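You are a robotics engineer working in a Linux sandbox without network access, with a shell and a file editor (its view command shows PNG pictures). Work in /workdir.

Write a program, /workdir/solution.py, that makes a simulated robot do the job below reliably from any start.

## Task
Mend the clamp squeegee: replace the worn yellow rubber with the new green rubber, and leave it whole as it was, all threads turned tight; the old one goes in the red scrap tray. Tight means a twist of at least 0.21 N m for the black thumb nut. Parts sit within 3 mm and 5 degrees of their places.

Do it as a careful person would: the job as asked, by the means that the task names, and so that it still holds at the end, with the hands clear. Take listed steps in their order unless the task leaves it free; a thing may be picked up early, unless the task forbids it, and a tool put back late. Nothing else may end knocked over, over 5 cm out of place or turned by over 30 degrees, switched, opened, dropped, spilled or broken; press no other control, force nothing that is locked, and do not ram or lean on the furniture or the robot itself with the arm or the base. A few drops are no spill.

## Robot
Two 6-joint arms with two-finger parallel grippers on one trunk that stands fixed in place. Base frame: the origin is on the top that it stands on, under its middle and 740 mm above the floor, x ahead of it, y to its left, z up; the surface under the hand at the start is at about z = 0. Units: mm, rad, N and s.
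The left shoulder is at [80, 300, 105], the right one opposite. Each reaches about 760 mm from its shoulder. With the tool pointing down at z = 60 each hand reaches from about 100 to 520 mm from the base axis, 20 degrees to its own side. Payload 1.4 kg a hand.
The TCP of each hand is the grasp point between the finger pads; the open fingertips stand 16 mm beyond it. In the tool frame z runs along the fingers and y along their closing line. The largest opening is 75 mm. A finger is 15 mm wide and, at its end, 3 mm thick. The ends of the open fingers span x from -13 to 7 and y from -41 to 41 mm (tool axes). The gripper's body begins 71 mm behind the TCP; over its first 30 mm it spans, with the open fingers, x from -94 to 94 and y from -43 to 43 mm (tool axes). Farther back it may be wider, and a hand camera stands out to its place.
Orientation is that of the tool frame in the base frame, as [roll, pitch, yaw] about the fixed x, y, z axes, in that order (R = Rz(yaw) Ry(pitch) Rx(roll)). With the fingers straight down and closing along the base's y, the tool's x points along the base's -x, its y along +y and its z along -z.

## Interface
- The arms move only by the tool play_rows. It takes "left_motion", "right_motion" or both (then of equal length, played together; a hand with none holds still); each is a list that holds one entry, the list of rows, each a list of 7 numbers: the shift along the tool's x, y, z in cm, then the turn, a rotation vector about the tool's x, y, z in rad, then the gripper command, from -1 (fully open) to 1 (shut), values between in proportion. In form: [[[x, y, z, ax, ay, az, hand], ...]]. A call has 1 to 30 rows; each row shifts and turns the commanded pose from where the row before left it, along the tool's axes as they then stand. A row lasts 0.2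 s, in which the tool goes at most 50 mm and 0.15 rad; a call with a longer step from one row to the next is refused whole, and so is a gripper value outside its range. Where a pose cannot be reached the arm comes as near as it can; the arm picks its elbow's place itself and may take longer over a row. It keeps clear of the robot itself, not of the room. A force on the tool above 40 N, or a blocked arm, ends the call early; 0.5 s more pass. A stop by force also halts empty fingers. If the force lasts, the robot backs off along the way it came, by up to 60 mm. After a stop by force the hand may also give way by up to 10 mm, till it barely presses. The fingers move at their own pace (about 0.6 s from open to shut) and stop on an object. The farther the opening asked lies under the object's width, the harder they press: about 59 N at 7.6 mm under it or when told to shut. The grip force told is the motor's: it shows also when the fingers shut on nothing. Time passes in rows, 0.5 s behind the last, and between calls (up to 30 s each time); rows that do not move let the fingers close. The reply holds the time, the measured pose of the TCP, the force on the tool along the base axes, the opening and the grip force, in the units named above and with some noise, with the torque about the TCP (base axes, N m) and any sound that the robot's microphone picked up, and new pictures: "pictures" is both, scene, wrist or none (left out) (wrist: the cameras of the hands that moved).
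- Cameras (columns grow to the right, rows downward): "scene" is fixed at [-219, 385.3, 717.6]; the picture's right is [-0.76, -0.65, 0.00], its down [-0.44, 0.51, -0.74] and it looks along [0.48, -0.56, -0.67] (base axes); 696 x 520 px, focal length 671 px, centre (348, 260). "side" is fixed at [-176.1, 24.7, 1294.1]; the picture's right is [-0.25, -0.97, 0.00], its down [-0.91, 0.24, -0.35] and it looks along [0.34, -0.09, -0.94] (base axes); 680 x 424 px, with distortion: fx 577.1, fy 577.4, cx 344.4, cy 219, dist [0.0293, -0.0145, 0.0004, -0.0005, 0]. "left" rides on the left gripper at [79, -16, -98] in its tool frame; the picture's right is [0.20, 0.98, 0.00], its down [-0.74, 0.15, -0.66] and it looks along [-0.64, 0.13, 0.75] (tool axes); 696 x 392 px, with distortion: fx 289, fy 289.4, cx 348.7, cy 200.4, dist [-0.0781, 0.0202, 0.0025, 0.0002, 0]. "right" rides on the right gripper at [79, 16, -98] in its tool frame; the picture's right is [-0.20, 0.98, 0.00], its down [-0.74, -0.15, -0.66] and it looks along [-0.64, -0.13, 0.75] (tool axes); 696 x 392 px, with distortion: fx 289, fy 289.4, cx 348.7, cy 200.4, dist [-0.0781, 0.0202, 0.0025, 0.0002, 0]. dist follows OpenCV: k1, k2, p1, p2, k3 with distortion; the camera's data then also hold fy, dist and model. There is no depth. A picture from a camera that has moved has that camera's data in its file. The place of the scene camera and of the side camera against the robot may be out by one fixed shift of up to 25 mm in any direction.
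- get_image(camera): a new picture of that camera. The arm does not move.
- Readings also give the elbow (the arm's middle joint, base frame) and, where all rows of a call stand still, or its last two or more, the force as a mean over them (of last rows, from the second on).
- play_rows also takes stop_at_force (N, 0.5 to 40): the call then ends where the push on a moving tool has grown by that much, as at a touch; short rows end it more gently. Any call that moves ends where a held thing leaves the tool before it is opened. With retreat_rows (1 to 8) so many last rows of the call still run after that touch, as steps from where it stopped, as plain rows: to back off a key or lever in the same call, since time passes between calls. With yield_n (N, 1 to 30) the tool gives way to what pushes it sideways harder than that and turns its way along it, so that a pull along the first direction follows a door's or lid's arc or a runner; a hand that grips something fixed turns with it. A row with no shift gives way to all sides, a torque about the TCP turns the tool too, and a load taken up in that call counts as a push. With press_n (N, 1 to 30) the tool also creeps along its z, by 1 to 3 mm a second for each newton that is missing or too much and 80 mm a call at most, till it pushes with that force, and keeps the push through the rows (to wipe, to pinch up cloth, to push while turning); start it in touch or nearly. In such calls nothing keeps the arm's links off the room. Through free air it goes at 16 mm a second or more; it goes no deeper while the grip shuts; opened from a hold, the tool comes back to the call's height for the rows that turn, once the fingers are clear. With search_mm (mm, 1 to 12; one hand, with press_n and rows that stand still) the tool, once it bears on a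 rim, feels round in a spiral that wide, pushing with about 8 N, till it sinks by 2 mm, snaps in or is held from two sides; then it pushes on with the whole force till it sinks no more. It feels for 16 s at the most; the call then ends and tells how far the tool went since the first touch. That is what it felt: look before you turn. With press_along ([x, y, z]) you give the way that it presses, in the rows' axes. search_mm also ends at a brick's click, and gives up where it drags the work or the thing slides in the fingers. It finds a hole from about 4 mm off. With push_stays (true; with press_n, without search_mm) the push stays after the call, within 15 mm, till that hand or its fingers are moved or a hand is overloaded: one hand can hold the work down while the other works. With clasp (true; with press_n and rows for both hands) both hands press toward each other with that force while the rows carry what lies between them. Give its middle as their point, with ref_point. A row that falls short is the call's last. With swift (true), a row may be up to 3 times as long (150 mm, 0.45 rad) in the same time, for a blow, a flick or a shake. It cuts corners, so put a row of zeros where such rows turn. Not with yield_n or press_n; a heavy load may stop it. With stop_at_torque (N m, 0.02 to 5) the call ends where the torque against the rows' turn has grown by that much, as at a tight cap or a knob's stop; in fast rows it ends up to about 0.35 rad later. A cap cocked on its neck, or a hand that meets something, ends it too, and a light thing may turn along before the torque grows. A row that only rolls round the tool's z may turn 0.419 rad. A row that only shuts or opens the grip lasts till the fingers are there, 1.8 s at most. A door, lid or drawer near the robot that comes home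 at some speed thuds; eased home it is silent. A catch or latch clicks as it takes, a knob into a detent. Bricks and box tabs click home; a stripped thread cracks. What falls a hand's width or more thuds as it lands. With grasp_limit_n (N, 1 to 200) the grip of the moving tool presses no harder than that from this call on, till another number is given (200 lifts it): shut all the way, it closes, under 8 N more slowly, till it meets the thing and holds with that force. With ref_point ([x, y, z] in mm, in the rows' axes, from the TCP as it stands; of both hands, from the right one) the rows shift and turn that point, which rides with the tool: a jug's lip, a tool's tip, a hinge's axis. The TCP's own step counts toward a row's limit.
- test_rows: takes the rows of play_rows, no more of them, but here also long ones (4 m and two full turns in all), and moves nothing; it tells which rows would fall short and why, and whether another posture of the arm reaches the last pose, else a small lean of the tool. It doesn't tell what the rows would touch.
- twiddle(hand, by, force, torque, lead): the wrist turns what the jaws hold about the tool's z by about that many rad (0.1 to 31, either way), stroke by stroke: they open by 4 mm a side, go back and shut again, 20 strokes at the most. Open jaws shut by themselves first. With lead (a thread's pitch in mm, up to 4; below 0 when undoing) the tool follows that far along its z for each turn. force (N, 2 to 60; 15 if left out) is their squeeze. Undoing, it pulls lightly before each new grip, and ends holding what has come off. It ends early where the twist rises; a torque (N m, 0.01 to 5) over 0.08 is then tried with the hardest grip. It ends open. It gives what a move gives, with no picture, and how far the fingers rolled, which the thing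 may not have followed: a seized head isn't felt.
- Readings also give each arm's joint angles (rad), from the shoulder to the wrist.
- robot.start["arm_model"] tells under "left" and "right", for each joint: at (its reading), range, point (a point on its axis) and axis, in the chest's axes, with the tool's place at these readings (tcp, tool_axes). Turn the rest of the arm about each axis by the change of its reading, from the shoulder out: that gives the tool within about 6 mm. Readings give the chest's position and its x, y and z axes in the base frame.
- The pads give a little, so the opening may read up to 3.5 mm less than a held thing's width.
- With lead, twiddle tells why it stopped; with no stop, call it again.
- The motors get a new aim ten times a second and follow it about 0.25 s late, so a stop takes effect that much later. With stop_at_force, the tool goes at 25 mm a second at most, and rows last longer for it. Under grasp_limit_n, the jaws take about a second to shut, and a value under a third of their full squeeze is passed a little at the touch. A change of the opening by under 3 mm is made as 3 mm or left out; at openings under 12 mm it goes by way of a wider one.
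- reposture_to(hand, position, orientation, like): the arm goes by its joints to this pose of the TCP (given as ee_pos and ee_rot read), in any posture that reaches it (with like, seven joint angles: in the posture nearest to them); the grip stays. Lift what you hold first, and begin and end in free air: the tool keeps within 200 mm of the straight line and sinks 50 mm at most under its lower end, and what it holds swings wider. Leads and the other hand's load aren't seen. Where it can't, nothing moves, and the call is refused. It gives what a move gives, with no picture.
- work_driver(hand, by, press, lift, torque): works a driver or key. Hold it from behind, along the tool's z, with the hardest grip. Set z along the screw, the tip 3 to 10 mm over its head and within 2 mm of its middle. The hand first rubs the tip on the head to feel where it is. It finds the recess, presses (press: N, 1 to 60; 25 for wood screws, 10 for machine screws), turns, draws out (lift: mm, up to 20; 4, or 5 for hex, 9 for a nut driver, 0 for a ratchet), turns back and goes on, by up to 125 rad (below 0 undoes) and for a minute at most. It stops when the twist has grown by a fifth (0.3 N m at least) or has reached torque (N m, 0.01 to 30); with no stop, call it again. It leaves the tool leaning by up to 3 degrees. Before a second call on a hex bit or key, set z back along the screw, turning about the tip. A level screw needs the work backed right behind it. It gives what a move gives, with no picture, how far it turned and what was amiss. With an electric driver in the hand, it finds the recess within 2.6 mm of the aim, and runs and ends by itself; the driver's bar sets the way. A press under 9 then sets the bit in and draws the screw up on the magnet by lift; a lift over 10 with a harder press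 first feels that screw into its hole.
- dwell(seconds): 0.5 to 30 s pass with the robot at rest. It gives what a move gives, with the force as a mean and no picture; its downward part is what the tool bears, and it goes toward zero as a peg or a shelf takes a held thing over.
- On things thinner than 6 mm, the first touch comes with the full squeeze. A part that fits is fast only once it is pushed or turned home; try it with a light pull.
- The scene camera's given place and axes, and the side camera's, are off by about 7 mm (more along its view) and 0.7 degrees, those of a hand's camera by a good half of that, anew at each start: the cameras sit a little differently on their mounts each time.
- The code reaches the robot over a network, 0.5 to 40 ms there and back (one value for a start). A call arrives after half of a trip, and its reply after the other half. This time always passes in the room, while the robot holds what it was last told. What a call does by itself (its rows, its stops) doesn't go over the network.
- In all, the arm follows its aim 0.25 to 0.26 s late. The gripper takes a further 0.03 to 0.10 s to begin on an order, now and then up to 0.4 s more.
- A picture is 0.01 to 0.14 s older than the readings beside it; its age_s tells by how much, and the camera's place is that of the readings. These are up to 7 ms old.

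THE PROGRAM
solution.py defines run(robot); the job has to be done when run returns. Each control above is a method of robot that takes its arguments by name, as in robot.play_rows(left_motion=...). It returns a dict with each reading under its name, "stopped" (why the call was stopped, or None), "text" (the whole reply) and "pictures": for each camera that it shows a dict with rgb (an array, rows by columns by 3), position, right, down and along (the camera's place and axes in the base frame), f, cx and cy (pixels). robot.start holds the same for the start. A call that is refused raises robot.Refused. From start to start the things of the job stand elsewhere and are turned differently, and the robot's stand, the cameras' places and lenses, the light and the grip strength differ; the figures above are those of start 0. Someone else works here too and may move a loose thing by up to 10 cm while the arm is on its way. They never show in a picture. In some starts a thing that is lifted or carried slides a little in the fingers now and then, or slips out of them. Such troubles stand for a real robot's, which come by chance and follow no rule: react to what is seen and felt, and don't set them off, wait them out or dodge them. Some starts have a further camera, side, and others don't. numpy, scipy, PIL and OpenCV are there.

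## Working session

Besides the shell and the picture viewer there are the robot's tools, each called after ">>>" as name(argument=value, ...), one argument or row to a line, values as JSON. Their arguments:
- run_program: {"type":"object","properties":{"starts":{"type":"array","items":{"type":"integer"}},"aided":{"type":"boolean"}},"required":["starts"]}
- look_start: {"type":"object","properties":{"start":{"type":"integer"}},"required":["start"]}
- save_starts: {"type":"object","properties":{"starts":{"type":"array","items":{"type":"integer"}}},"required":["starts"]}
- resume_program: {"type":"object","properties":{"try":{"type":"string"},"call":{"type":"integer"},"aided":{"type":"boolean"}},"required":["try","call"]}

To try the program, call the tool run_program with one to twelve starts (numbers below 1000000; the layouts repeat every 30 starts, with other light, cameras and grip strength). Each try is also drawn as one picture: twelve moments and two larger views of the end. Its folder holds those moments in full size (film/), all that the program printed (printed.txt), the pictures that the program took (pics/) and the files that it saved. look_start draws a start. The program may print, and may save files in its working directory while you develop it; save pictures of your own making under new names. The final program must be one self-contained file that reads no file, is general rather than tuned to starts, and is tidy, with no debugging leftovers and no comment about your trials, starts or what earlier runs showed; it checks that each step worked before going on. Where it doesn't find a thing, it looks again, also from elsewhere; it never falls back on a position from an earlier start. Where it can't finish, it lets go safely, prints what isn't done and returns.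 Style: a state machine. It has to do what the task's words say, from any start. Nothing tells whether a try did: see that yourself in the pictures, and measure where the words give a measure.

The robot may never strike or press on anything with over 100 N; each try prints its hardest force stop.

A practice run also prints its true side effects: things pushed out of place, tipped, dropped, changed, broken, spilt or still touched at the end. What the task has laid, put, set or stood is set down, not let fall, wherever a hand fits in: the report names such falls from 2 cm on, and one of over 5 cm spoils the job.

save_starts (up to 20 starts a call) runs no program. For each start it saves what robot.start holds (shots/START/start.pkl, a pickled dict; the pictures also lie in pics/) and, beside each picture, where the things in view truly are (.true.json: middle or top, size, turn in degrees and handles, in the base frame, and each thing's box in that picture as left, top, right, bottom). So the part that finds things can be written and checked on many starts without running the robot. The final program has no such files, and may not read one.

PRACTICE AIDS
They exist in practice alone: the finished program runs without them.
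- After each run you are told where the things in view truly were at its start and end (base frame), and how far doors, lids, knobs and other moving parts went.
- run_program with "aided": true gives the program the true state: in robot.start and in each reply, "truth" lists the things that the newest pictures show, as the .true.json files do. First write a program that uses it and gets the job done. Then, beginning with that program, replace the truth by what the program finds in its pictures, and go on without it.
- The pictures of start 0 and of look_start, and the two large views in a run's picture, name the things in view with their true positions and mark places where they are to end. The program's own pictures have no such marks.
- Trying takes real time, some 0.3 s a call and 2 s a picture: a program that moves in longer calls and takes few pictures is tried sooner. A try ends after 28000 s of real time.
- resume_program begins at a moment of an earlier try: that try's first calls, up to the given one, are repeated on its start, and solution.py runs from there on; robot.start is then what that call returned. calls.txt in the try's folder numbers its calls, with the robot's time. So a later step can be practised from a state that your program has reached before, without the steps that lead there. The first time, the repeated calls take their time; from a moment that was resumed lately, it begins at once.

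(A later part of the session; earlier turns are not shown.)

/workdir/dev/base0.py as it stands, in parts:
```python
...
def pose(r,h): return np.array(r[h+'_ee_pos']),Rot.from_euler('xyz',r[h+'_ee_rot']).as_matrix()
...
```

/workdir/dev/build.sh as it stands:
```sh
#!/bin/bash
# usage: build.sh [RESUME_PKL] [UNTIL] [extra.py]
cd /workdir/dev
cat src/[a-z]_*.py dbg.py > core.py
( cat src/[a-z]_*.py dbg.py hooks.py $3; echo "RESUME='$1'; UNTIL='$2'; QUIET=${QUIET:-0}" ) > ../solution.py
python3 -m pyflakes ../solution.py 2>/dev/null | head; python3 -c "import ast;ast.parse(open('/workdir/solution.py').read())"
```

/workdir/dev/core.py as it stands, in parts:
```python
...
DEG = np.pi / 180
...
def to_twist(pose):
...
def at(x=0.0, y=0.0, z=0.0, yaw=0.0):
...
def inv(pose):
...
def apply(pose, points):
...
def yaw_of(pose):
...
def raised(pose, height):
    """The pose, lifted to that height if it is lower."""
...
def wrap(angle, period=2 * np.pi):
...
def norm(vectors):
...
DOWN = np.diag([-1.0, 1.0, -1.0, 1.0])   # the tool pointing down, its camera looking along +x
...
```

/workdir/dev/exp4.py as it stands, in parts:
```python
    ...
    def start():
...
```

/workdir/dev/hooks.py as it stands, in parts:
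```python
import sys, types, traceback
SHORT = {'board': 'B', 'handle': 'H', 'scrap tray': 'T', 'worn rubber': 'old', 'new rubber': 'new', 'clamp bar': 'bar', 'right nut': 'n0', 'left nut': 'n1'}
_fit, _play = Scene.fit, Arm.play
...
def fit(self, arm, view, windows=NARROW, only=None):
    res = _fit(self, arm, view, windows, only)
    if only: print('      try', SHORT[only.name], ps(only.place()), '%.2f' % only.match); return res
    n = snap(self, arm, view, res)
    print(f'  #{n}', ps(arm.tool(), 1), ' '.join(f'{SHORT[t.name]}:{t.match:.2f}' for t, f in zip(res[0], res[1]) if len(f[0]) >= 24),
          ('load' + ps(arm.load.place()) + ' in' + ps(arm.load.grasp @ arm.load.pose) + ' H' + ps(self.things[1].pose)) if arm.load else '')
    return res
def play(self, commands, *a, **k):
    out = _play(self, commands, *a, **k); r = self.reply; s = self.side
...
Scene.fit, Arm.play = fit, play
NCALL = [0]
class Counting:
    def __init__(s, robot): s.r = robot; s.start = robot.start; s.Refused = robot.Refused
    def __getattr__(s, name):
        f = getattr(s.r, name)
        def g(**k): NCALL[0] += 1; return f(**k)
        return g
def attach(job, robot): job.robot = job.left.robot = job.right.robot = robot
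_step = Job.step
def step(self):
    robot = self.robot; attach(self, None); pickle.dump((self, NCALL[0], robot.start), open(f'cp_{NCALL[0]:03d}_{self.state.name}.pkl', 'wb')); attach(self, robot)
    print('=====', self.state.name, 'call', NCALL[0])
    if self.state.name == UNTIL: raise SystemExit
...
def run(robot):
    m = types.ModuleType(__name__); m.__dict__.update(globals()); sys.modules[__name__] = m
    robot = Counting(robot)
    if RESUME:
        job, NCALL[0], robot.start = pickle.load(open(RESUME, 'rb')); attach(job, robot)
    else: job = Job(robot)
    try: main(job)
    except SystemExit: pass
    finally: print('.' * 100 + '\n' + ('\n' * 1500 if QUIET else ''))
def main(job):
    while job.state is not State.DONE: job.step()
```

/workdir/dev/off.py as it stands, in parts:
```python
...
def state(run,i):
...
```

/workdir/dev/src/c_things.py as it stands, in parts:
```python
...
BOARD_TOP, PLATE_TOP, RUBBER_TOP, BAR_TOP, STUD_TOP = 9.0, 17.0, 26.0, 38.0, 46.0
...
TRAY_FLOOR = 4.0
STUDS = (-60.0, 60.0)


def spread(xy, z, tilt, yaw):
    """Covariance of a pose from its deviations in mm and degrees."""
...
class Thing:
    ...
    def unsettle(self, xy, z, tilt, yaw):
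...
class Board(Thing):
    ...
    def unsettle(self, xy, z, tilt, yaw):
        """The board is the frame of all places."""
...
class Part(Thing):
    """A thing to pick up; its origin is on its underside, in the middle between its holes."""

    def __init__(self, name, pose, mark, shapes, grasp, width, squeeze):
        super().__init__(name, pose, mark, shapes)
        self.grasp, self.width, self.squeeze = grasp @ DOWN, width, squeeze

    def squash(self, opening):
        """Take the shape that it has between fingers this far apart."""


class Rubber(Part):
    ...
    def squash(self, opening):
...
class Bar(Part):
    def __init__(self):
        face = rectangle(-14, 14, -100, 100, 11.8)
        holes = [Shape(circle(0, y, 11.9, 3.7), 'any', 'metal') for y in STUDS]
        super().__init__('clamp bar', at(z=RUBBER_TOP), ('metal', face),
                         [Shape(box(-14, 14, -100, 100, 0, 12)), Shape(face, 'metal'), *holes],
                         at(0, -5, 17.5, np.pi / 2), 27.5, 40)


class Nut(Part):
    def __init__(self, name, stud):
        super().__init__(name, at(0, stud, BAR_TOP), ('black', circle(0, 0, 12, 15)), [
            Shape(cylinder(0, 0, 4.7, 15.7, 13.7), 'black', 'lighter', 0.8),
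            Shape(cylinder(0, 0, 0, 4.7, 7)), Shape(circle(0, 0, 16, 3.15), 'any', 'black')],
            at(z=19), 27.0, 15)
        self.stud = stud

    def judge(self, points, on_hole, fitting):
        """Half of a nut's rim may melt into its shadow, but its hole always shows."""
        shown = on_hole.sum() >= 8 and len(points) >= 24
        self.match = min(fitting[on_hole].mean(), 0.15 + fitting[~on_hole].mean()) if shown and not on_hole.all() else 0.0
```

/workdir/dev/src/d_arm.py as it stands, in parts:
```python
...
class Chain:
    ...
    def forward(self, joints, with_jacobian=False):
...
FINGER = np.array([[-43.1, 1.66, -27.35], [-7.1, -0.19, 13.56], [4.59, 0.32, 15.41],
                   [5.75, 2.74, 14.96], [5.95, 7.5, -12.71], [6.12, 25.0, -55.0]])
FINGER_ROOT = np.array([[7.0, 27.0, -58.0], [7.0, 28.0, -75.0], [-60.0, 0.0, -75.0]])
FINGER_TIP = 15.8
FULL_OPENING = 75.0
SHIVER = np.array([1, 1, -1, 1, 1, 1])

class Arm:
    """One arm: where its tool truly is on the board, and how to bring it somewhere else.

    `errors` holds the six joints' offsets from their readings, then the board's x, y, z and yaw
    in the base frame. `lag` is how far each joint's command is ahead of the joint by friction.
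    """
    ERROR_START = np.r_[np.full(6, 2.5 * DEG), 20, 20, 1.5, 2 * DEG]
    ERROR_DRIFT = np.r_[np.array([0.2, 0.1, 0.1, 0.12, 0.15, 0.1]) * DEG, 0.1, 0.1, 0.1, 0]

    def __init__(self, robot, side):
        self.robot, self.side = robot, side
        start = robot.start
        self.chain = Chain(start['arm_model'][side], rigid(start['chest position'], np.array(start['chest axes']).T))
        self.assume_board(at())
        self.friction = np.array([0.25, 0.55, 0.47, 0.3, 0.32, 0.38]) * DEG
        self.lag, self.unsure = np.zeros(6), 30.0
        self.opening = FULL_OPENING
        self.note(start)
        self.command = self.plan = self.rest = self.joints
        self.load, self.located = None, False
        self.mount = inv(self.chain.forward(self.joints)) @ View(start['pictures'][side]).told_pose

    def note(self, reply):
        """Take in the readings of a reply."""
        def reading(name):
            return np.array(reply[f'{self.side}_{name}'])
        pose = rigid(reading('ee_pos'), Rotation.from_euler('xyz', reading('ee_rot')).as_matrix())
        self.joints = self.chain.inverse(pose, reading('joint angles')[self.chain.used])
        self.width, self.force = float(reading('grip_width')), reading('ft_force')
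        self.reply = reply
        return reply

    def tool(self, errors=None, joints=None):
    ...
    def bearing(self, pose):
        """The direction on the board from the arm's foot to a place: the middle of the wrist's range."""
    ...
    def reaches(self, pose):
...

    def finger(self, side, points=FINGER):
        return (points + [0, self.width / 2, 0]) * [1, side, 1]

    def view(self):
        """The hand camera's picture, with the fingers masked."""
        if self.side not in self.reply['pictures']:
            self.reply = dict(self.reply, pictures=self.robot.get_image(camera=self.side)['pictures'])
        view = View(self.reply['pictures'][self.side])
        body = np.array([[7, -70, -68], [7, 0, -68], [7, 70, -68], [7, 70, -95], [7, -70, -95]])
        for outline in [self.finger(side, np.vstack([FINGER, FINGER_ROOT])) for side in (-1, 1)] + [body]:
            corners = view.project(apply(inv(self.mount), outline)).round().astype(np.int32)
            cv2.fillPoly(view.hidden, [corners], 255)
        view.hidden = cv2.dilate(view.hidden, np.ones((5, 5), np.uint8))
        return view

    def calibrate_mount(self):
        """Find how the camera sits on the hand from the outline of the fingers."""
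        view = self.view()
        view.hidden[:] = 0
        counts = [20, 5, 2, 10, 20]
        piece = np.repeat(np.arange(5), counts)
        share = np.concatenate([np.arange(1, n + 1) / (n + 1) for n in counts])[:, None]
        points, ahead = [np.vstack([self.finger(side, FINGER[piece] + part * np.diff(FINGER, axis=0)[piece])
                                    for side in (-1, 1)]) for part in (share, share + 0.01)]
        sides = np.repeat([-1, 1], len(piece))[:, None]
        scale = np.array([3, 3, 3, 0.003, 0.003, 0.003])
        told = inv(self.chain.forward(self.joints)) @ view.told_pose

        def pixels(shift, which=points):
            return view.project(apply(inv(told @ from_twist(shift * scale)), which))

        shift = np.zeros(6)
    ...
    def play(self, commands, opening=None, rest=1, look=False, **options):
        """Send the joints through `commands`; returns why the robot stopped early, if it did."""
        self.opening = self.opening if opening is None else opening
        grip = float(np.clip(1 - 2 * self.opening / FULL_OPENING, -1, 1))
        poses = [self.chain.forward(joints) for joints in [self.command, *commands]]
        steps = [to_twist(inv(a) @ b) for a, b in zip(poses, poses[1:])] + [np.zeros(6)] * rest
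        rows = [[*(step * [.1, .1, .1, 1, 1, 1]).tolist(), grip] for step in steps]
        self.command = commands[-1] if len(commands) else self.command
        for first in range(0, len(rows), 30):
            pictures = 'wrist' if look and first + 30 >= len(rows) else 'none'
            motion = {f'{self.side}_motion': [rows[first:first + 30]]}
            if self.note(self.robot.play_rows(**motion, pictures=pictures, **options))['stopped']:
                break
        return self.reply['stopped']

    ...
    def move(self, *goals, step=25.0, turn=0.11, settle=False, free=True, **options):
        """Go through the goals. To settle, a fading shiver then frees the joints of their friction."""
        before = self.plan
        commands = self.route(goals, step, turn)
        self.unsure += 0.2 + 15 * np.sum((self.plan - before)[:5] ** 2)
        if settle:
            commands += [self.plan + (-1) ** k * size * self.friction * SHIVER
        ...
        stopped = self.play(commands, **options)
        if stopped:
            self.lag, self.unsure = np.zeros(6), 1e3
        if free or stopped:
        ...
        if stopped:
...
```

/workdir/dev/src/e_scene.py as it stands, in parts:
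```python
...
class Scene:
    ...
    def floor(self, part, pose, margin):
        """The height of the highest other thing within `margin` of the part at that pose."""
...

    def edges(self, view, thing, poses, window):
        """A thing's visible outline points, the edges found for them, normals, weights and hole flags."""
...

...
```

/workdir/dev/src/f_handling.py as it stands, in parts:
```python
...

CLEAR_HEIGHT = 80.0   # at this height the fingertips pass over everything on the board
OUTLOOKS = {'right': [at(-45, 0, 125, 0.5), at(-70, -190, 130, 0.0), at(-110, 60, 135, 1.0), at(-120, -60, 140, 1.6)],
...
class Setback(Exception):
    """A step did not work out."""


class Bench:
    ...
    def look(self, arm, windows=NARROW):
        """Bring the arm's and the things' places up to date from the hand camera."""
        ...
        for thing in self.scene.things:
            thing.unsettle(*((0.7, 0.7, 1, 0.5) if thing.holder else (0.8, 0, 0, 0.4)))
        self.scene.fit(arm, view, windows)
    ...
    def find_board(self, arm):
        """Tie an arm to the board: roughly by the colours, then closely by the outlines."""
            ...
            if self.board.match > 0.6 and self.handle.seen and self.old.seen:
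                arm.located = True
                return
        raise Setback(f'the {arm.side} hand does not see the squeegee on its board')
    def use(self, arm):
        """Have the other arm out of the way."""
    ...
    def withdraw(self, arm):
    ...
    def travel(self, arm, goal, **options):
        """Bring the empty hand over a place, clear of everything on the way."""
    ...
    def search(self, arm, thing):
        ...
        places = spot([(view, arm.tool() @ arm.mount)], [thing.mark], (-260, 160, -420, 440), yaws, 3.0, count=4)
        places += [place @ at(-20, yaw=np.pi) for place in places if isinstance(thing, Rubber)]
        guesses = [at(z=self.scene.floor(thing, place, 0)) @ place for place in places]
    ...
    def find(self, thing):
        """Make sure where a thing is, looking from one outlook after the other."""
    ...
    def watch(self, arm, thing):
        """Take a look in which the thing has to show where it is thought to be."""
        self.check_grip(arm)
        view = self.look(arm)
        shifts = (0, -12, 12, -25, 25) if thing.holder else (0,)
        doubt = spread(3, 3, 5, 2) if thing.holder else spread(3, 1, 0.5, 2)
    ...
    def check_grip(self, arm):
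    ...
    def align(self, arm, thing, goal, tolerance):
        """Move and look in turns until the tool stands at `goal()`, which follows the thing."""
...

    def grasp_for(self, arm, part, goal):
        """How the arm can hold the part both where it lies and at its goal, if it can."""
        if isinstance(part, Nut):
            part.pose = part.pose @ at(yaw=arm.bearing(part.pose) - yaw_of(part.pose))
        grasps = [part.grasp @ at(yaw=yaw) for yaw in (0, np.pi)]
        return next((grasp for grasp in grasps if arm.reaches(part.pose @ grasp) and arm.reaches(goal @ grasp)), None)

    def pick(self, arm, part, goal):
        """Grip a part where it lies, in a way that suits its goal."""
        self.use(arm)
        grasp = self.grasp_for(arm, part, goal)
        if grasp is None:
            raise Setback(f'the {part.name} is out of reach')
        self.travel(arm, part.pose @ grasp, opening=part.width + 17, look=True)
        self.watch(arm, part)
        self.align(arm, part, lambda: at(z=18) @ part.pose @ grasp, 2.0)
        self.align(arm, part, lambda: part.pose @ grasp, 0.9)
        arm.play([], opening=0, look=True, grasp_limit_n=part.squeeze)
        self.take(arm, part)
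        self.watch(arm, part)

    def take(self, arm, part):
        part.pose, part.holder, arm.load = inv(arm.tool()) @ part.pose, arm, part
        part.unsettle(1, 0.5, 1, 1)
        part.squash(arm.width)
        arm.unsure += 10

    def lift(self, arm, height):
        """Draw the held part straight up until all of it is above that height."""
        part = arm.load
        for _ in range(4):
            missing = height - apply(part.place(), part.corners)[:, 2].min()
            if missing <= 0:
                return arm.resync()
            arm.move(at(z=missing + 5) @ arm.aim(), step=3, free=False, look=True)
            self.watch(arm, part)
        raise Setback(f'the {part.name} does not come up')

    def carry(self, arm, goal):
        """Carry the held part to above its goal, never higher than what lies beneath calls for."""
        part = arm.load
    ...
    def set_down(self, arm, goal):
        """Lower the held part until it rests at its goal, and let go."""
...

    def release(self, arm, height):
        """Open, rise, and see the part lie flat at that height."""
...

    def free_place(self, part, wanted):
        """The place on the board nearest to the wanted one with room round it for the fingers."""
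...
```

```bash
cd /workdir/dev && python3 - <<'E'
s=open('src/c_things.py').read()
s=s.replace("at(z=19), 27.0, 15)","at(-3.5, 0, 18.5), 26.8, HARDEST)").replace("27.5, 40)","27.4, HARDEST)")
s=s.replace("STUDS = (-60.0, 60.0)\n","STUDS = (-60.0, 60.0)\nHARDEST = 200   # as a limit on the squeeze: none\n")
open('src/c_things.py','w').write(s)

s=open('src/d_arm.py').read()
s=s.replace("""        poses = [self.chain.forward(joints) for joints in [self.command, *commands]]
""","""        poses = [self.chain.forward(self.command)]
        for last, joints in zip([self.command, *commands], commands):
            twist = to_twist(inv(poses[-1]) @ self.chain.forward(joints)) / (3 if options.get('swift') else 1)
            count = 1 + int(max(norm(twist[:3]) / 46, norm(twist[3:]) / 0.14))
            poses += map(self.chain.forward, np.linspace(last, joints, count + 1)[1:])
""")
s=s.replace("        self.load, self.located = None, False\n","        self.load = None\n")
s=s.replace('''    def finger(self, side, points=FINGER):
        return (points + [0, self.width / 2, 0]) * [1, side, 1]

''','').replace("self.finger(side, np.vstack([FINGER, FINGER_ROOT])) for side in (-1, 1)] + [body]","*fingers(np.vstack([FINGER, FINGER_ROOT]), self.width), body]")
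s=s.replace("""        points, ahead = [np.vstack([self.finger(side, FINGER[piece] + part * np.diff(FINGER, axis=0)[piece])
                                    for side in (-1, 1)]) for part in (share, share + 0.01)]""","""        points, ahead = [np.vstack(fingers(FINGER[piece] + part * np.diff(FINGER, axis=0)[piece], self.width))
                         for part in (share, share + 0.01)]""")
s=s.replace('''

class Arm:''','''

def fingers(points, opening):
    """Points of one finger, placed on both."""
    return [(points + [0, opening / 2, 0]) * [1, side, 1] for side in (-1, 1)]


class Arm:''').replace("FINGER_TIP = 15.8\n","")
s=s.replace("""        if stopped:
            self.unsure = 20.0""","""        if stopped:
            self.unsure = 100.0""")
open('src/d_arm.py','w').write(s)

s=open('src/e_scene.py').read()
s=s.replace('''    def edges(self''','''    def room(self, part, points):
        """How far the points stay from all other things; below zero, one is inside."""
        return min((apply(inv(thing.pose), points) @ shape.walls[:, :3].T + shape.walls[:, 3]).max(axis=1).min()
                   for thing in self.things if thing is not part for shape in thing.shapes if shape.solid)

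    def edges(self''')
open('src/e_scene.py','w').write(s)

s=open('src/f_handling.py').read()
s=s.replace("else (0.8, 0, 0, 0.4)","else (0.3, 0, 0, 0.15)").replace("                arm.located = True\n","")
s=s.replace('''    """A step did not work out."""
''','''    """A step did not work out; `thing` is what has to be looked for before it is tried again."""

    def __init__(self, trouble, thing=None):
        super().__init__(f'the {thing.name} {trouble}' if thing else trouble)
        self.thing = thing
''')
import re
s=re.sub(r"Setback\(f'the \{([\w.]+)\.name\} ([^']*)'\)",r"Setback('\2', \1)",s)
s=s.replace("""        places += [place""","""        twins = [nut.place()[:2, 3] for nut in self.nuts if thing in self.nuts and nut is not thing]
        places = [place for place in places if all(norm(place[:2, 3] - twin) > 20 for twin in twins)]
        places += [place""")
s=s.replace("""        self.check_grip(arm)
        view = self.look(arm)""","""        self.check_grip(arm)
        thing.unsettle(0.8, 0, 0, 0.4)
        view = self.look(arm)""")
a=s.index("    def grasp_for"); b=s.index("    def take(")
s=s[:a]+'''    def grasp_for(self, arm, part, goal):
        """The best way for the arm to hold the part both where it lies and at its goal, if there is one."""
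        if isinstance(part, Nut):
            ahead = arm.bearing(part.pose) - yaw_of(part.pose)
            choices = [(abs(yaw) + z / 2, at(z=z, yaw=ahead + yaw) @ part.grasp)
                       for yaw in np.linspace(-1.8, 1.8, 19) for z in (0, 4)]
        else:
            choices = [(abs(y) / 15 + yaw / 9, at(y=y) @ part.grasp @ at(yaw=yaw))
                       for y in range(-45, 46, 15) for yaw in (0, np.pi)]
        outline = np.vstack(fingers(np.vstack(np.linspace(FINGER[:-1], FINGER[1:], 12)), part.width + GAPE))
        costs = [cost + max(0, 2 - self.scene.room(part, apply(part.pose @ grasp, outline))) for cost, grasp in choices]
        for index in np.argsort(costs):
            grasp = choices[index][1]
            if arm.reaches(part.pose @ grasp) and (isinstance(part, Nut) or arm.reaches(goal @ grasp)):
                return grasp
        return None

    def pick(self, arm, part, grasp):
        """Grip a part where it lies."""
        self.use(arm)
        self.travel(arm, part.pose @ grasp, opening=part.width + GAPE, look=True)
        self.watch(arm, part)
        self.align(arm, part, lambda: at(z=20) @ part.pose @ grasp, 2.5)
        self.align(arm, part, lambda: part.pose @ grasp, 1.2)
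        arm.play([], opening=0, look=True, grasp_limit_n=part.squeeze)
        self.take(arm, part)
        self.watch(arm, part)

    def jostle(self):
        """Allow for the squeegee's play between its cleats after it was touched."""
        for thing in self.scene.things:
            if thing is self.handle or self.on_studs(thing):
                thing.unsettle(1.2, 0, 0, 0.6)

    def on_studs(self, part):
        if not isinstance(part, Part):
            return False
        holes = apply(inv(self.handle.pose) @ part.place(), part.holes)
        return bool((np.hypot(holes[:, 0], abs(holes[:, 1]) - STUDS[1]) < 4).all() and holes[:, 2].max() < STUD_TOP - 0.5)

'''+s[b:]
s=s.replace("""        arm.unsure += 10

    def lift""","""        if isinstance(part, Nut):
            part.pose = part.pose @ at(yaw=-yaw_of(DOWN @ part.pose))
        arm.unsure += 10
        self.jostle()

    def lift""")
a=s.index("    def release("); b=s.index("    def free_place")
s=s[:a]+'''    def unload(self, arm):
        part = arm.load
        part.pose, part.holder, arm.load = part.place(), None, None
        part.doubt = spread(1.5, 0, 0, 1)
        part.squash(np.inf)
        arm.unsure += 10
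        self.jostle()
        return part

    def release(self, arm, height):
        """Open, rise, and see the part lie flat at that height."""
        part = self.unload(arm)
        part.pose = at(*part.pose[:2, 3], height, yaw_of(part.pose))
        arm.play([], opening=part.width + GAPE)
        self.travel(arm, arm.aim(), step=10, look=True)
        self.watch(arm, part)

    def put(self, arm, goal):
        if isinstance(arm.load, Nut):
            goal = at(*goal[:3, 3], arm.bearing(goal))
        self.carry(arm, goal)
        self.set_down(arm, goal)

    def fetch(self, part, goal):
        """Pick a part up with an arm that can bring it to the goal."""
        for arm in (self.right, self.left):
            grasp = self.grasp_for(arm, part, goal)
            if grasp is not None:
                self.pick(arm, part, grasp)
                return arm
        raise Setback('is out of reach', part)

'''+s[b:]
s=s.replace("CLEAR_HEIGHT = 80.0 ","GAPE = 16.0           # how much wider than a part the fingers open\nCLEAR_HEIGHT = 80.0 ")
open('src/f_handling.py','w').write(s)
s=open('src/c_things.py').read()
s=s.replace('''in the middle between its holes."""
''','''in the middle between its holes."""
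    holes = [(0, y, 0) for y in STUDS]
''').replace("class Nut(Part):\n","class Nut(Part):\n    holes = [(0, 0, 0)]\n\n")
open('src/c_things.py','w').write(s)
E
cat > src/g_job.py <<'E'
# ---------------------------------------------------------------- the job

LEAD = 1 / (2 * np.pi)   # how far the studs' thread moves a nut per radian
HALF_STROKE = 1.65       # the wrist turns a nut from this far on one side of its middle to the other
NUT_OPENING = 40.0
TWIST_WANTED, TWIST_ENOUGH = 0.35, 0.27   # N m; both leave a margin over the 0.21 asked for
MOST_SETBACKS = 6        # in any one state


class State(Enum):
    SURVEY = 'find the squeegee'
    UNDO_RIGHT_NUT = 'take off the right nut'
    UNDO_LEFT_NUT = 'take off the left nut'
    REMOVE_BAR = 'lift off the clamp bar'
    SCRAP_OLD = 'lay the worn rubber in the scrap tray'
    FIT_NEW = 'put the new rubber on the studs'
    FIT_BAR = 'put the clamp bar back'
    START_RIGHT_NUT = 'start the right nut'
    START_LEFT_NUT = 'start the left nut'
    TIGHTEN_LEFT_NUT = 'tighten the left nut'
    TIGHTEN_RIGHT_NUT = 'tighten the right nut'
    INSPECT = 'check the mended squeegee'
    DONE = 'done'
    RECOVER = 'empty the hands and look again'
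    GIVE_UP = 'let go and report'
    FAILED = 'failed'


STEPS = list(State)[:list(State).index(State.DONE) + 1]


class Job(Bench):
    """The state machine. Each step starts from where the things are, so it can be tried again."""

    def __init__(self, robot):
        super().__init__(robot)
        self.state = self.interrupted = State.SURVEY
        self.setbacks = dict.fromkeys(State, 0)
        self.missing = []
        self.parking = {self.nuts[0]: at(-70, -45, BOARD_TOP), self.nuts[1]: at(-70, 10, BOARD_TOP),
                        self.bar: at(-20, -165, BOARD_TOP, -np.pi / 2),
                        self.old: at(-100, 145, BOARD_TOP), self.new: at(-100, 145, BOARD_TOP)}

    def step(self):
        right_nut, left_nut = self.nuts
        action, *arguments = {
            State.SURVEY: (self.survey,),
            State.UNDO_RIGHT_NUT: (self.remove_nut, right_nut),
            State.UNDO_LEFT_NUT: (self.remove_nut, left_nut),
            State.REMOVE_BAR: (self.clear_away, self.bar),
            State.SCRAP_OLD: (self.scrap_old,),
            State.FIT_NEW: (self.fit_strip, self.new, PLATE_TOP),
            State.FIT_BAR: (self.fit_strip, self.bar, RUBBER_TOP),
            State.START_RIGHT_NUT: (self.start_nut, right_nut),
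            State.START_LEFT_NUT: (self.start_nut, left_nut),
            State.TIGHTEN_LEFT_NUT: (self.tighten_nut, left_nut),
            State.TIGHTEN_RIGHT_NUT: (self.tighten_nut, right_nut),
            State.INSPECT: (self.inspect,),
            State.RECOVER: (self.recover,),
            State.GIVE_UP: (self.give_up,)}[self.state]
        try:
            self.state = action(*arguments) or STEPS[STEPS.index(self.state) + 1]
        except (Setback, self.robot.Refused) as setback:
            print(f'Setback ({self.state.value}): {setback}')
            if getattr(setback, 'thing', None) not in (None, *self.missing):
                self.missing.append(setback.thing)
            if self.state is not State.RECOVER:
                self.interrupted = self.state
            self.setbacks[self.interrupted] += 1
            self.state = State.RECOVER if self.setbacks[self.interrupted] <= MOST_SETBACKS else State.GIVE_UP

    # ------------------------------------------------------------ setbacks

    def open_and_rise(self, arm):
        if arm.load:
            self.missing.append(self.unload(arm))
        if arm.width < NUT_OPENING - 2 or arm.opening == 0:
            arm.play([], opening=max(NUT_OPENING, arm.width + GAPE))
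        arm.unsure += 100
        arm.move(raised(arm.tool(), CLEAR_HEIGHT), step=8, settle=True)
        self.jostle()

    def recover(self):
        for arm in (self.right, self.left):
            if arm.load and abs(arm.width - arm.load.width) < 4.5 and arm.load.seen:
                self.put(arm, self.free_place(arm.load, self.parking[arm.load]))
            elif abs(arm.plan - arm.rest).max() > 0.15:
                self.open_and_rise(arm)
        for thing in dict.fromkeys(self.missing):
            self.find(thing)
        self.missing = []
        return self.interrupted

    def give_up(self):
        for arm in (self.right, self.left):
            try:
                self.open_and_rise(arm)
                self.withdraw(arm)
            except (Setback, self.robot.Refused) as setback:
                print(f'The {arm.side} hand may not be clear: {setback}')
        print('Not done: ' + '; '.join(state.value for state in STEPS[STEPS.index(self.interrupted):-1]))
        return State.FAILED

    # ------------------------------------------------------------ turning nuts

    def over_nut(self, nut, turn):
        return at(*nut.pose[:3, 3], self.right.bearing(nut.pose) + turn) @ nut.grasp

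    def reach_nut(self, nut):
        """Bring the open fingers round a nut on its stud."""
        arm = self.right
        self.use(arm)
        self.travel(arm, self.over_nut(nut, 0), opening=NUT_OPENING + 4, look=True)
        nut.unsettle(0, 1, 0, 0)
        self.watch(arm, nut)
        self.align(arm, nut, lambda: self.over_nut(nut, 0), 1.1)

    def grip_nut(self, nut, turn, look):
        """Open, wind the wrist back to that turn and grip the nut anew."""
        arm = self.right
        arm.play([], opening=NUT_OPENING)
        if arm.move(self.over_nut(nut, 0), self.over_nut(nut, turn / 2), self.over_nut(nut, turn),
                    turn=0.36, swift=True, free=False, look=look):
            raise Setback('is in the way of the fingers', nut)
        if look:
            self.jostle()
            nut.unsettle(0, 0.5, 0, 0)
            self.watch(arm, nut)
            if norm((self.over_nut(nut, turn) - arm.tool())[:3, 3]) > 2.2:
                self.align(arm, nut, lambda: self.over_nut(nut, turn), 1.1)
        arm.play([], opening=0, grasp_limit_n=nut.squeeze)
        if abs(arm.width - nut.width) > 3:
            raise Setback('is not in the fingers', nut)

    def turn_nut(self, nut, angle, rate, **options):
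        """Turn the gripped nut about its axis, following the thread; tells why it stopped early, if so."""
        arm = self.right
        axis = arm.aim() @ inv(nut.grasp)
        arc = [axis @ at(z=LEAD * turn, yaw=turn) @ nut.grasp
               for turn in np.linspace(0, angle, 2 + int(abs(angle) / rate))[1:]]
        return arm.move(*arc, turn=0.4, swift=True, free=False, rest=2, **options)

    def comes_off(self):
        """Pull at the gripped nut, too lightly to lift the squeegee; tells whether it followed."""
        arm = self.right
        aim, height = arm.aim(), arm.tool()[2, 3]
        arm.move(at(z=height + 8 - aim[2, 3]) @ aim, free=False, rest=2)
        if arm.tool()[2, 3] > height + 4.2:
            return True
        arm.move(raised(aim, height), free=False)
        return False

    # ------------------------------------------------------------ the steps

    def survey(self):
        for arm in (self.left, self.right):
            self.use(arm)
            self.find_board(arm)

    def park(self, part):
        place = self.free_place(part, self.parking[part])
        self.put(part.holder or self.fetch(part, place), place)

    def clear_away(self, part):
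        if part.holder or self.scene.floor(part, part.pose, 15) > BOARD_TOP:
            self.park(part)

    def remove_nut(self, nut):
        if self.on_studs(nut):
            self.unscrew(nut)
        self.clear_away(nut)

    def unscrew(self, nut):
        arm = self.right
        self.reach_nut(nut)
        for stroke in range(20):
            self.grip_nut(nut, -HALF_STROKE, look=stroke % 3 == 2)
            if self.turn_nut(nut, 2 * HALF_STROKE, 0.3):
                raise Setback('does not turn', nut)
            nut.pose = at(z=LEAD * 2 * HALF_STROKE) @ nut.pose
            depth = (arm.tool() - nut.pose)[2, 3] - nut.grasp[2, 3]
            if nut.pose[2, 3] > BAR_TOP + 4 and self.comes_off():
                nut.pose = arm.tool() @ inv(nut.grasp) @ at(z=-depth)
                return self.take(arm, nut)
        raise Setback('does not come off', nut)

    def in_tray(self, part):
        corners = apply(inv(self.tray.pose) @ part.pose, part.corners)
        return bool((abs(corners) < [52, 122, 20]).all())

    def scrap_old(self):
        def in_the_middle():
            return self.tray.pose @ at(10, 0, TRAY_FLOOR)

        self.find(self.tray)
        self.tray.pose = self.tray.pose @ at(yaw=np.pi if yaw_of(self.tray.pose) > 0 else 0)
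        if not self.in_tray(self.old):
            arm = self.fetch(self.old, in_the_middle())
            self.carry(arm, in_the_middle())
            self.watch(arm, self.tray)
            self.set_down(arm, in_the_middle())
        if not self.in_tray(self.old):
            raise Setback('does not lie in the tray', self.old)

    def seated(self, part, height):
        return self.on_studs(part) and apply(part.place(), part.holes)[:, 2].max() < height + 2.5

    def fit_strip(self, part, height):
        """Thread the rubber or the bar onto both studs and lower it to its seat."""
        arm = self.right

        def over(z, x=0.0, y=0.0):
            return self.handle.pose @ at(x, y, z) @ inv(part.pose)

        def ready():
            if part is self.bar and abs(wrap(yaw_of(part.pose) + np.pi / 3)) > np.pi / 2:
                part.pose = part.pose @ at(yaw=np.pi)   # its ends are alike
            grasp = self.grasp_for(arm, part, self.handle.pose @ at(z=height))
            return grasp is not None and np.allclose(grasp, part.grasp)

        if self.seated(part, height):
            return
        if not ready():
            self.park(part)
        self.pick(arm, part, part.grasp)
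        if not self.on_studs(part):
            self.carry(arm, self.handle.pose @ at(-12, -35))
            for _ in range(4):
                self.align(arm, part, lambda: over(STUD_TOP + 5), 0.7)
                arm.move(over(STUD_TOP - 7), step=1.5, free=False, look=True)
                self.jostle()
                self.watch(arm, part)
                if self.seated(part, STUD_TOP - 5):
                    break
                self.lift(arm, STUD_TOP + 1)
            else:
                raise Setback('does not go on the studs', part)
        for shake in (False, True):
            arm.move(over(height - 4), step=2, settle=shake, free=False, look=True)
            self.jostle()
            self.watch(arm, part)
            if self.seated(part, height):
                self.release(arm, height)
                break
        if part.holder or not self.seated(part, height):
            raise Setback('does not reach its seat', part)

    def start_nut(self, nut):
        """Set a nut on its stud and turn it until the thread holds it."""
        arm = self.right
        stud = self.handle.pose @ at(0, nut.stud, STUD_TOP)
        yaw = arm.bearing(stud)

        def over(z):
            return self.handle.pose @ at(0, nut.stud, z, yaw + HALF_STROKE) @ inv(nut.pose)

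        if self.on_studs(nut):
            return
        if self.grasp_for(arm, nut, stud) is None:
            self.park(nut)
        self.fetch(nut, stud)
        self.carry(arm, stud @ at(yaw=yaw))
        for _ in range(4):
            arm.move(over(STUD_TOP + 6))
            self.align(arm, nut, lambda: over(STUD_TOP + 4), 0.8)
            arm.move(over(STUD_TOP - 6), step=1.5, free=False)
            self.turn_nut(nut, -2 * HALF_STROKE, 0.2, look=True)
            self.jostle()
            self.watch(arm, nut)
            if not self.comes_off():
                return self.release(arm, nut.place()[2, 3])
            self.lift(arm, STUD_TOP + 2)
        raise Setback('does not take the thread', nut)

    def tighten_nut(self, nut):
        """Run a nut down in long strokes until it bears, then turn it on slowly by the twist felt."""
        arm, idle = self.right, [0.0]
        self.reach_nut(nut)
        for stroke in range(22):
            self.grip_nut(nut, HALF_STROKE, look=stroke % 3 == 2)
            rate = 0.3 if nut.pose[2, 3] > BAR_TOP + 1.8 else 0.15
            stopped = self.turn_nut(nut, -2 * HALF_STROKE, rate, stop_at_torque=0.2)
            nut.pose = raised(at(z=-LEAD * 2 * HALF_STROKE) @ nut.pose, BAR_TOP)
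            if not stopped:
                idle.append(arm.twist)
                continue
            self.open_and_rise(arm)
            self.reach_nut(nut)
            twist = self.wrench(nut, np.median(idle)) if nut.pose[2, 3] < BAR_TOP + 2 else 0
            if twist >= TWIST_ENOUGH:
                print(f'The {nut.name} is tight at {twist:.2f} N m.')
                return self.open_and_rise(arm)
        raise Setback('does not get tight', nut)

    def wrench(self, nut, idle):
        """Tighten in small steps until the twist suffices or the fingers slip; returns the most felt."""
        arm, felt, most = self.right, [0.0, 0.0], 0.0
        self.grip_nut(nut, 0.7, look=False)
        for _ in range(24):
            stopped = self.turn_nut(nut, -0.06, 0.1)
            felt.append(arm.twist - idle)
            most = max(most, np.median(felt[-3:]))
            if stopped or most >= TWIST_WANTED or norm((arm.aim() - arm.tool())[:2, 3]) > 4:
                break
        return most

    def inspect(self):
        for thing in (self.new, self.bar, *self.nuts):
            thing.unsettle(0, 1, 0, 0)
            self.find(thing)
        for part, height in ((self.new, PLATE_TOP), (self.bar, RUBBER_TOP), *[(nut, BAR_TOP) for nut in self.nuts]):
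            if not self.seated(part, height):
                raise Setback('is not in its place', part)
        self.find(self.tray)
        self.find(self.old)
        if not self.in_tray(self.old):
            self.scrap_old()
        for arm in (self.right, self.left):
            self.withdraw(arm)


def run(robot):
    job = Job(robot)
    while job.state not in (State.DONE, State.FAILED):
        job.step()
E
python3 - <<'E'
s=open('src/d_arm.py').read()
s=s.replace("self.width, self.force = float(reading('grip_width')), reading('ft_force')","self.width, self.force, self.twist = float(reading('grip_width')), reading('ft_force'), reading('moment')[2]")
open('src/d_arm.py','w').write(s)
s=open('hooks.py').read()
s=s.replace("while job.state is not State.DONE: job.step()","while job.state not in (State.DONE, State.FAILED): job.step()\n    print('END', job.state.name, {k.name: v for k, v in job.setbacks.items() if v})")
s=s.replace("""        def g(**k): NCALL[0] += 1; return f(**k)""","""        def g(**k):
            NCALL[0] += 1; r = f(**k)
            if r.get('truth'): TRUTH[0] = r['truth']
            odd = [l for l in r['text'].split('\\n') if ('sound' in l or 'heard' in l or 'short' in l) and 'truth' not in l]
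            if odd: print('   TEXT', odd)
            return r""")
s=s.replace("NCALL = [0]\n","""NCALL, TRUTH, ORIGIN = [0], [[]], []
def true_places():
    if not ORIGIN: return ''
    return ' '.join('%s(%.0f %.0f %.0f y%.0f t%.0f)' % (t['name'][:4], *apply(inv(ORIGIN[0]), t['centre']), t['yaw'] + 90 - yaw_of(ORIGIN[0]) / DEG, t['tilt']) for t in TRUTH[0] if 'centre' in t and 'board' not in t['name'] and 'leaf' not in t['name'])
""")
s=s.replace("    try: main(job)","""    ORIGIN.extend(at(*t['centre'][:2], 0, (t['yaw'] + 90) * DEG) for t in robot.start.get('truth', []) if t['name'] == 'clamp bar')
    try: main(job)""")
s=s.replace("""if arm.load else '')
    return res""","""if arm.load else '')
    if ORIGIN: print('     T', true_places())
    return res""")
s=s.replace("""finally: print('.' * 100 + '\\n' + ('\\n' * 1500 if QUIET else ''))""","finally: LOG.flush()")
s=s.replace("import sys, types, traceback\n","""import sys, types, traceback, builtins
LOG = open('log.txt', 'w')
def print(*a):
    builtins.print(*a, file=LOG, flush=True)
    if str(a[0]).startswith(('Setback', 'The ', 'Not done', 'END')): builtins.print(f'c{NCALL[0]}', *a)
""")
open('hooks.py','w').write(s)
E
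grep -n finally hooks.py; ./build.sh
```

```text
56:    finally: LOG.flush()
```

>>> run_program(
  starts=[0,1,2,4,7,11],
  aided=true,
)

```text
start 0: the program ran to its end; ended at 792 s after 366 calls; force stops 0; side effects: none; picture: runs/013_start0/film.png
truly, at the start (base frame, mm): new green rubber middle [296.0, 210.0, 22.0], turned -2.0 degrees; clamp bar middle [306.0, -115.0, 32.0], turned -92.0 degrees; black thumb nut middle [308.0, -55.0, 46.0], turned -92.0 degrees; black thumb nut middle [304.0, -175.0, 46.0], turned -92.0 degrees; worn yellow rubber middle [296.0, -115.0, 21.0], turned -92.0 degrees; red scrap tray top [277.0, -384.0, 13.0], turned -2.0 degrees; red scrap tray middle [277.0, -384.0, 20.0], turned -2.0 degrees; squeegee handle middle [343.0, -116.0, 28.0], turned -92.0 degrees; squeegee board middle [286.0, -115.0, 9.0], turned -92.0 degrees; squeegee leaflet middle [543.0, -64.0, 133.0], turned -91.0 degrees
truly, at the end (base frame, mm): new green rubber middle [296.0, -116.0, 21.0], turned -92.0 degrees; clamp bar middle [306.0, -115.0, 32.0], turned -92.0 degrees; black thumb nut middle [308.0, -55.0, 46.0], turned -16.0 degrees; black thumb nut middle [303.0, -175.0, 46.0], turned -11.0 degrees; worn yellow rubber middle [278.0, -386.0, 18.0], turned 178.0 degrees; red scrap tray top [277.0, -385.0, 13.0], turned -2.0 degrees; red scrap tray middle [277.0, -385.0, 20.0], turned -2.0 degrees; squeegee handle middle [343.0, -117.0, 28.0], turned -92.0 degrees; squeegee board middle [286.0, -115.0, 9.0], turned -92.0 degrees; squeegee leaflet middle [543.0, -64.0, 133.0], turned -91.0 degrees
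c293 The left nut is tight at 0.43 N m.
c357 The right nut is tight at 0.41 N m.
c366 END DONE {}

start 1: the program ran to its end; ended at 827 s after 391 calls; force stops 0; side effects: none; picture: runs/013_start1/film.png
truly, at the start (base frame, mm): new green rubber middle [308.0, 170.0, 22.0], turned -5.0 degrees; clamp bar middle [299.0, -156.0, 32.0], turned -95.0 degrees; black thumb nut middle [305.0, -96.0, 46.0], turned -95.0 degrees; black thumb nut middle [294.0, -215.0, 46.0], turned -95.0 degrees; worn yellow rubber middle [289.0, -155.0, 21.0], turned -95.0 degrees; red scrap tray top [255.0, -423.0, 13.0], turned -5.0 degrees; squeegee handle middle [337.0, -159.0, 28.0], turned -95.0 degrees; squeegee leaflet middle [562.0, -199.0, 133.0], turned -97.0 degrees; red scrap tray middle [255.0, -423.0, 20.0], turned -5.0 degrees; squeegee board middle [279.0, -154.0, 9.0], turned -95.0 degrees
truly, at the end (base frame, mm): new green rubber middle [289.0, -154.0, 21.0], turned -96.0 degrees; clamp bar middle [299.0, -155.0, 32.0], turned -95.0 degrees; black thumb nut middle [305.0, -95.0, 46.0], turned -10.0 degrees; black thumb nut middle [293.0, -215.0, 46.0], turned -16.0 degrees; worn yellow rubber middle [255.0, -424.0, 18.0], turned 175.0 degrees; red scrap tray top [255.0, -423.0, 13.0], turned -5.0 degrees; squeegee handle middle [337.0, -159.0, 28.0], turned -96.0 degrees; squeegee leaflet middle [562.0, -199.0, 133.0], turned -97.0 degrees; red scrap tray middle [255.0, -423.0, 20.0], turned -5.0 degrees; squeegee board middle [279.0, -154.0, 9.0], turned -95.0 degrees
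c159 Setback (put the new rubber on the studs): the new rubber is not where it was
c283 The left nut is tight at 0.35 N m.
c346 The right nut is tight at 0.42 N m.
c352 Setback (check the mended squeegee): the left nut is not in its place
c358 Setback (check the mended squeegee): the left nut is not in its place
c364 Setback (check the mended squeegee): the left nut is not in its place
c370 Setback (check the mended squeegee): the left nut is not in its place
c376 Setback (check the mended squeegee): the clamp bar is not in its place
c382 Setback (check the mended squeegee): the clamp bar is not in its place
c388 Setback (check the mended squeegee): the clamp bar is not in its place
c391 Not done: check the mended squeegee
c391 END FAILED {'FIT_NEW': 1, 'INSPECT': 7}

start 2: the program ran to its end; ended at 492 s after 221 calls; force stops 0; side effects: none; picture: runs/013_start2/film.png
truly, at the start (base frame, mm): new green rubber middle [310.0, 148.0, 22.0], turned -5.0 degrees; clamp bar middle [301.0, -178.0, 32.0], turned -95.0 degrees; black thumb nut middle [306.0, -118.0, 46.0], turned -95.0 degrees; black thumb nut middle [295.0, -238.0, 46.0], turned -95.0 degrees; worn yellow rubber middle [291.0, -177.0, 21.0], turned -95.0 degrees; red scrap tray top [256.0, -445.0, 13.0], turned -5.0 degrees; squeegee handle middle [338.0, -181.0, 28.0], turned -95.0 degrees; squeegee leaflet middle [558.0, -199.0, 133.0], turned -92.0 degrees; squeegee board middle [281.0, -176.0, 9.0], turned -95.0 degrees; red scrap tray middle [256.0, -445.0, 20.0], turned -5.0 degrees
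truly, at the end (base frame, mm): new green rubber middle [201.0, -26.0, 23.0], turned -96.0 degrees; clamp bar middle [265.0, -339.0, 15.0], turned 174.0 degrees; black thumb nut middle [209.0, -111.0, 18.0], turned -69.0 degrees; black thumb nut middle [226.0, -218.0, 17.0], turned -68.0 degrees; worn yellow rubber middle [257.0, -445.0, 18.0], turned 174.0 degrees; red scrap tray top [256.0, -445.0, 13.0], turned -5.0 degrees; squeegee handle middle [337.0, -182.0, 28.0], turned -95.0 degrees; squeegee leaflet middle [558.0, -199.0, 133.0], turned -92.0 degrees; squeegee board middle [281.0, -176.0, 9.0], turned -95.0 degrees; red scrap tray middle [256.0, -445.0, 20.0], turned -5.0 degrees
c156 Setback (put the new rubber on the studs): the new rubber is not where it was
c193 Setback (put the new rubber on the studs): the new rubber does not go on the studs
c197 Setback (empty the hands and look again): the new rubber does not come to rest
c204 Setback (empty the hands and look again): the new rubber does not come to rest
c208 Setback (empty the hands and look again): the new rubber does not come up
c213 Setback (empty the hands and look again): the new rubber does not come to rest
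c217 Setback (empty the hands and look again): the new rubber does not come up
c221 Not done: put the new rubber on the studs; put the clamp bar back; start the right nut; start the left nut; tighten the left nut; tighten the right nut; check the mended squeegee
c221 END FAILED {'FIT_NEW': 7}

start 4: the program ran to its end; ended at 470 s after 199 calls; force stops 0; side effects: none; picture: runs/013_start4/film.png
truly, at the start (base frame, mm): new green rubber middle [326.0, 153.0, 22.0], turned 0.0 degrees; clamp bar middle [345.0, -173.0, 32.0], turned -90.0 degrees; black thumb nut middle [345.0, -113.0, 46.0], turned -90.0 degrees; black thumb nut middle [344.0, -233.0, 46.0], turned -90.0 degrees; worn yellow rubber middle [335.0, -173.0, 21.0], turned -90.0 degrees; red scrap tray top [324.0, -442.0, 13.0], turned 0.0 degrees; squeegee handle middle [382.0, -173.0, 28.0], turned -90.0 degrees; squeegee board middle [325.0, -172.0, 9.0], turned -90.0 degrees; red scrap tray middle [324.0, -442.0, 20.0], turned 0.0 degrees; squeegee leaflet middle [599.0, -234.0, 133.0], turned -88.0 degrees
truly, at the end (base frame, mm): new green rubber middle [326.0, 152.0, 22.0], turned 0.0 degrees; clamp bar middle [324.0, -338.0, 15.0], turned 179.0 degrees; black thumb nut middle [260.0, -67.0, 17.0], turned 91.0 degrees; black thumb nut middle [274.0, -219.0, 17.0], turned -68.0 degrees; worn yellow rubber middle [334.0, -174.0, 22.0], turned -90.0 degrees; red scrap tray top [324.0, -443.0, 13.0], turned 0.0 degrees; squeegee handle middle [381.0, -174.0, 28.0], turned -90.0 degrees; squeegee board middle [325.0, -173.0, 9.0], turned -90.0 degrees; red scrap tray middle [324.0, -443.0, 20.0], turned 0.0 degrees; squeegee leaflet middle [599.0, -234.0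, 133.0], turned -88.0 degrees
c160 Setback (lay the worn rubber in the scrap tray): the worn rubber is not where it was
c166 Setback (lay the worn rubber in the scrap tray): the worn rubber is not where it was
c172 Setback (lay the worn rubber in the scrap tray): the worn rubber is not where it was
c178 Setback (lay the worn rubber in the scrap tray): the worn rubber is not where it was
c184 Setback (lay the worn rubber in the scrap tray): the worn rubber is not where it was
c190 Setback (lay the worn rubber in the scrap tray): the worn rubber is not where it was
c196 Setback (lay the worn rubber in the scrap tray): the worn rubber is not where it was
c199 Not done: lay the worn rubber in the scrap tray; put the new rubber on the studs; put the clamp bar back; start the right nut; start the left nut; tighten the left nut; tighten the right nut; check the mended squeegee
c199 END FAILED {'SCRAP_OLD': 7}

start 7: the program ran to its end; ended at 456 s after 193 calls; force stops 0; side effects: none; picture: runs/013_start7/film.png
truly, at the start (base frame, mm): new green rubber middle [310.0, 125.0, 22.0], turned -6.0 degrees; clamp bar middle [296.0, -200.0, 32.0], turned -96.0 degrees; black thumb nut middle [302.0, -140.0, 46.0], turned -96.0 degrees; black thumb nut middle [289.0, -260.0, 46.0], turned -96.0 degrees; worn yellow rubber middle [286.0, -199.0, 21.0], turned -96.0 degrees; red scrap tray top [248.0, -467.0, 13.0], turned -6.0 degrees; squeegee handle middle [333.0, -204.0, 28.0], turned -96.0 degrees; squeegee leaflet middle [549.0, -228.0, 133.0], turned -94.0 degrees; squeegee board middle [276.0, -198.0, 9.0], turned -96.0 degrees; red scrap tray middle [248.0, -467.0, 20.0], turned -6.0 degrees
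truly, at the end (base frame, mm): new green rubber middle [310.0, 125.0, 22.0], turned -6.0 degrees; clamp bar middle [259.0, -363.0, 15.0], turned 174.0 degrees; black thumb nut middle [227.0, -184.0, 17.0], turned -76.0 degrees; black thumb nut middle [221.0, -239.0, 17.0], turned -72.0 degrees; worn yellow rubber middle [285.0, -200.0, 22.0], turned -96.0 degrees; red scrap tray top [248.0, -467.0, 13.0], turned -6.0 degrees; squeegee handle middle [332.0, -205.0, 28.0], turned -96.0 degrees; squeegee leaflet middle [549.0, -228.0, 133.0], turned -94.0 degrees; squeegee board middle [276.0, -198.0, 9.0], turned -96.0 degrees; red scrap tray middle [248.0, -467.0, 20.0], turned -6.0 degrees
c153 Setback (lay the worn rubber in the scrap tray): the worn rubber is not where it was
c159 Setback (lay the worn rubber in the scrap tray): the worn rubber is not where it was
c165 Setback (lay the worn rubber in the scrap tray): the worn rubber is not where it was
c172 Setback (lay the worn rubber in the scrap tray): the worn rubber is not where it was
c178 Setback (lay the worn rubber in the scrap tray): the worn rubber is not where it was
c184 Setback (lay the worn rubber in the scrap tray): the worn rubber is not where it was
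c190 Setback (lay the worn rubber in the scrap tray): the worn rubber is not where it was
c193 Not done: lay the worn rubber in the scrap tray; put the new rubber on the studs; put the clamp bar back; start the right nut; start the left nut; tighten the left nut; tighten the right nut; check the mended squeegee
c193 END FAILED {'SCRAP_OLD': 7}

start 11: the program ran to its end; ended at 833 s after 383 calls; force stops 0; side effects: none; picture: runs/013_start11/film.png
truly, at the start (base frame, mm): new green rubber middle [311.0, 245.0, 22.0], turned 6.0 degrees; clamp bar middle [366.0, -76.0, 32.0], turned -84.0 degrees; black thumb nut middle [359.0, -16.0, 46.0], turned -84.0 degrees; black thumb nut middle [372.0, -136.0, 46.0], turned -84.0 degrees; worn yellow rubber middle [356.0, -77.0, 21.0], turned -84.0 degrees; red scrap tray top [374.0, -347.0, 13.0], turned 6.0 degrees; red scrap tray middle [374.0, -347.0, 20.0], turned 6.0 degrees; squeegee handle middle [403.0, -72.0, 28.0], turned -84.0 degrees; squeegee board middle [346.0, -78.0, 9.0], turned -84.0 degrees; squeegee leaflet middle [616.0, -77.0, 133.0], turned -87.0 degrees
truly, at the end (base frame, mm): new green rubber middle [356.0, -76.0, 21.0], turned -85.0 degrees; clamp bar middle [365.0, -75.0, 32.0], turned -84.0 degrees; black thumb nut middle [360.0, -15.0, 46.0], turned -13.0 degrees; black thumb nut middle [371.0, -134.0, 46.0], turned -15.0 degrees; worn yellow rubber middle [374.0, -347.0, 18.0], turned -174.0 degrees; red scrap tray top [374.0, -347.0, 13.0], turned 6.0 degrees; red scrap tray middle [374.0, -347.0, 20.0], turned 6.0 degrees; squeegee handle middle [403.0, -71.0, 28.0], turned -85.0 degrees; squeegee board middle [346.0, -78.0, 9.0], turned -84.0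 degrees; squeegee leaflet middle [616.0, -77.0, 133.0], turned -87.0 degrees
c299 The left nut is tight at 0.47 N m.
c374 The right nut is tight at 0.49 N m.
c383 END DONE {}
```

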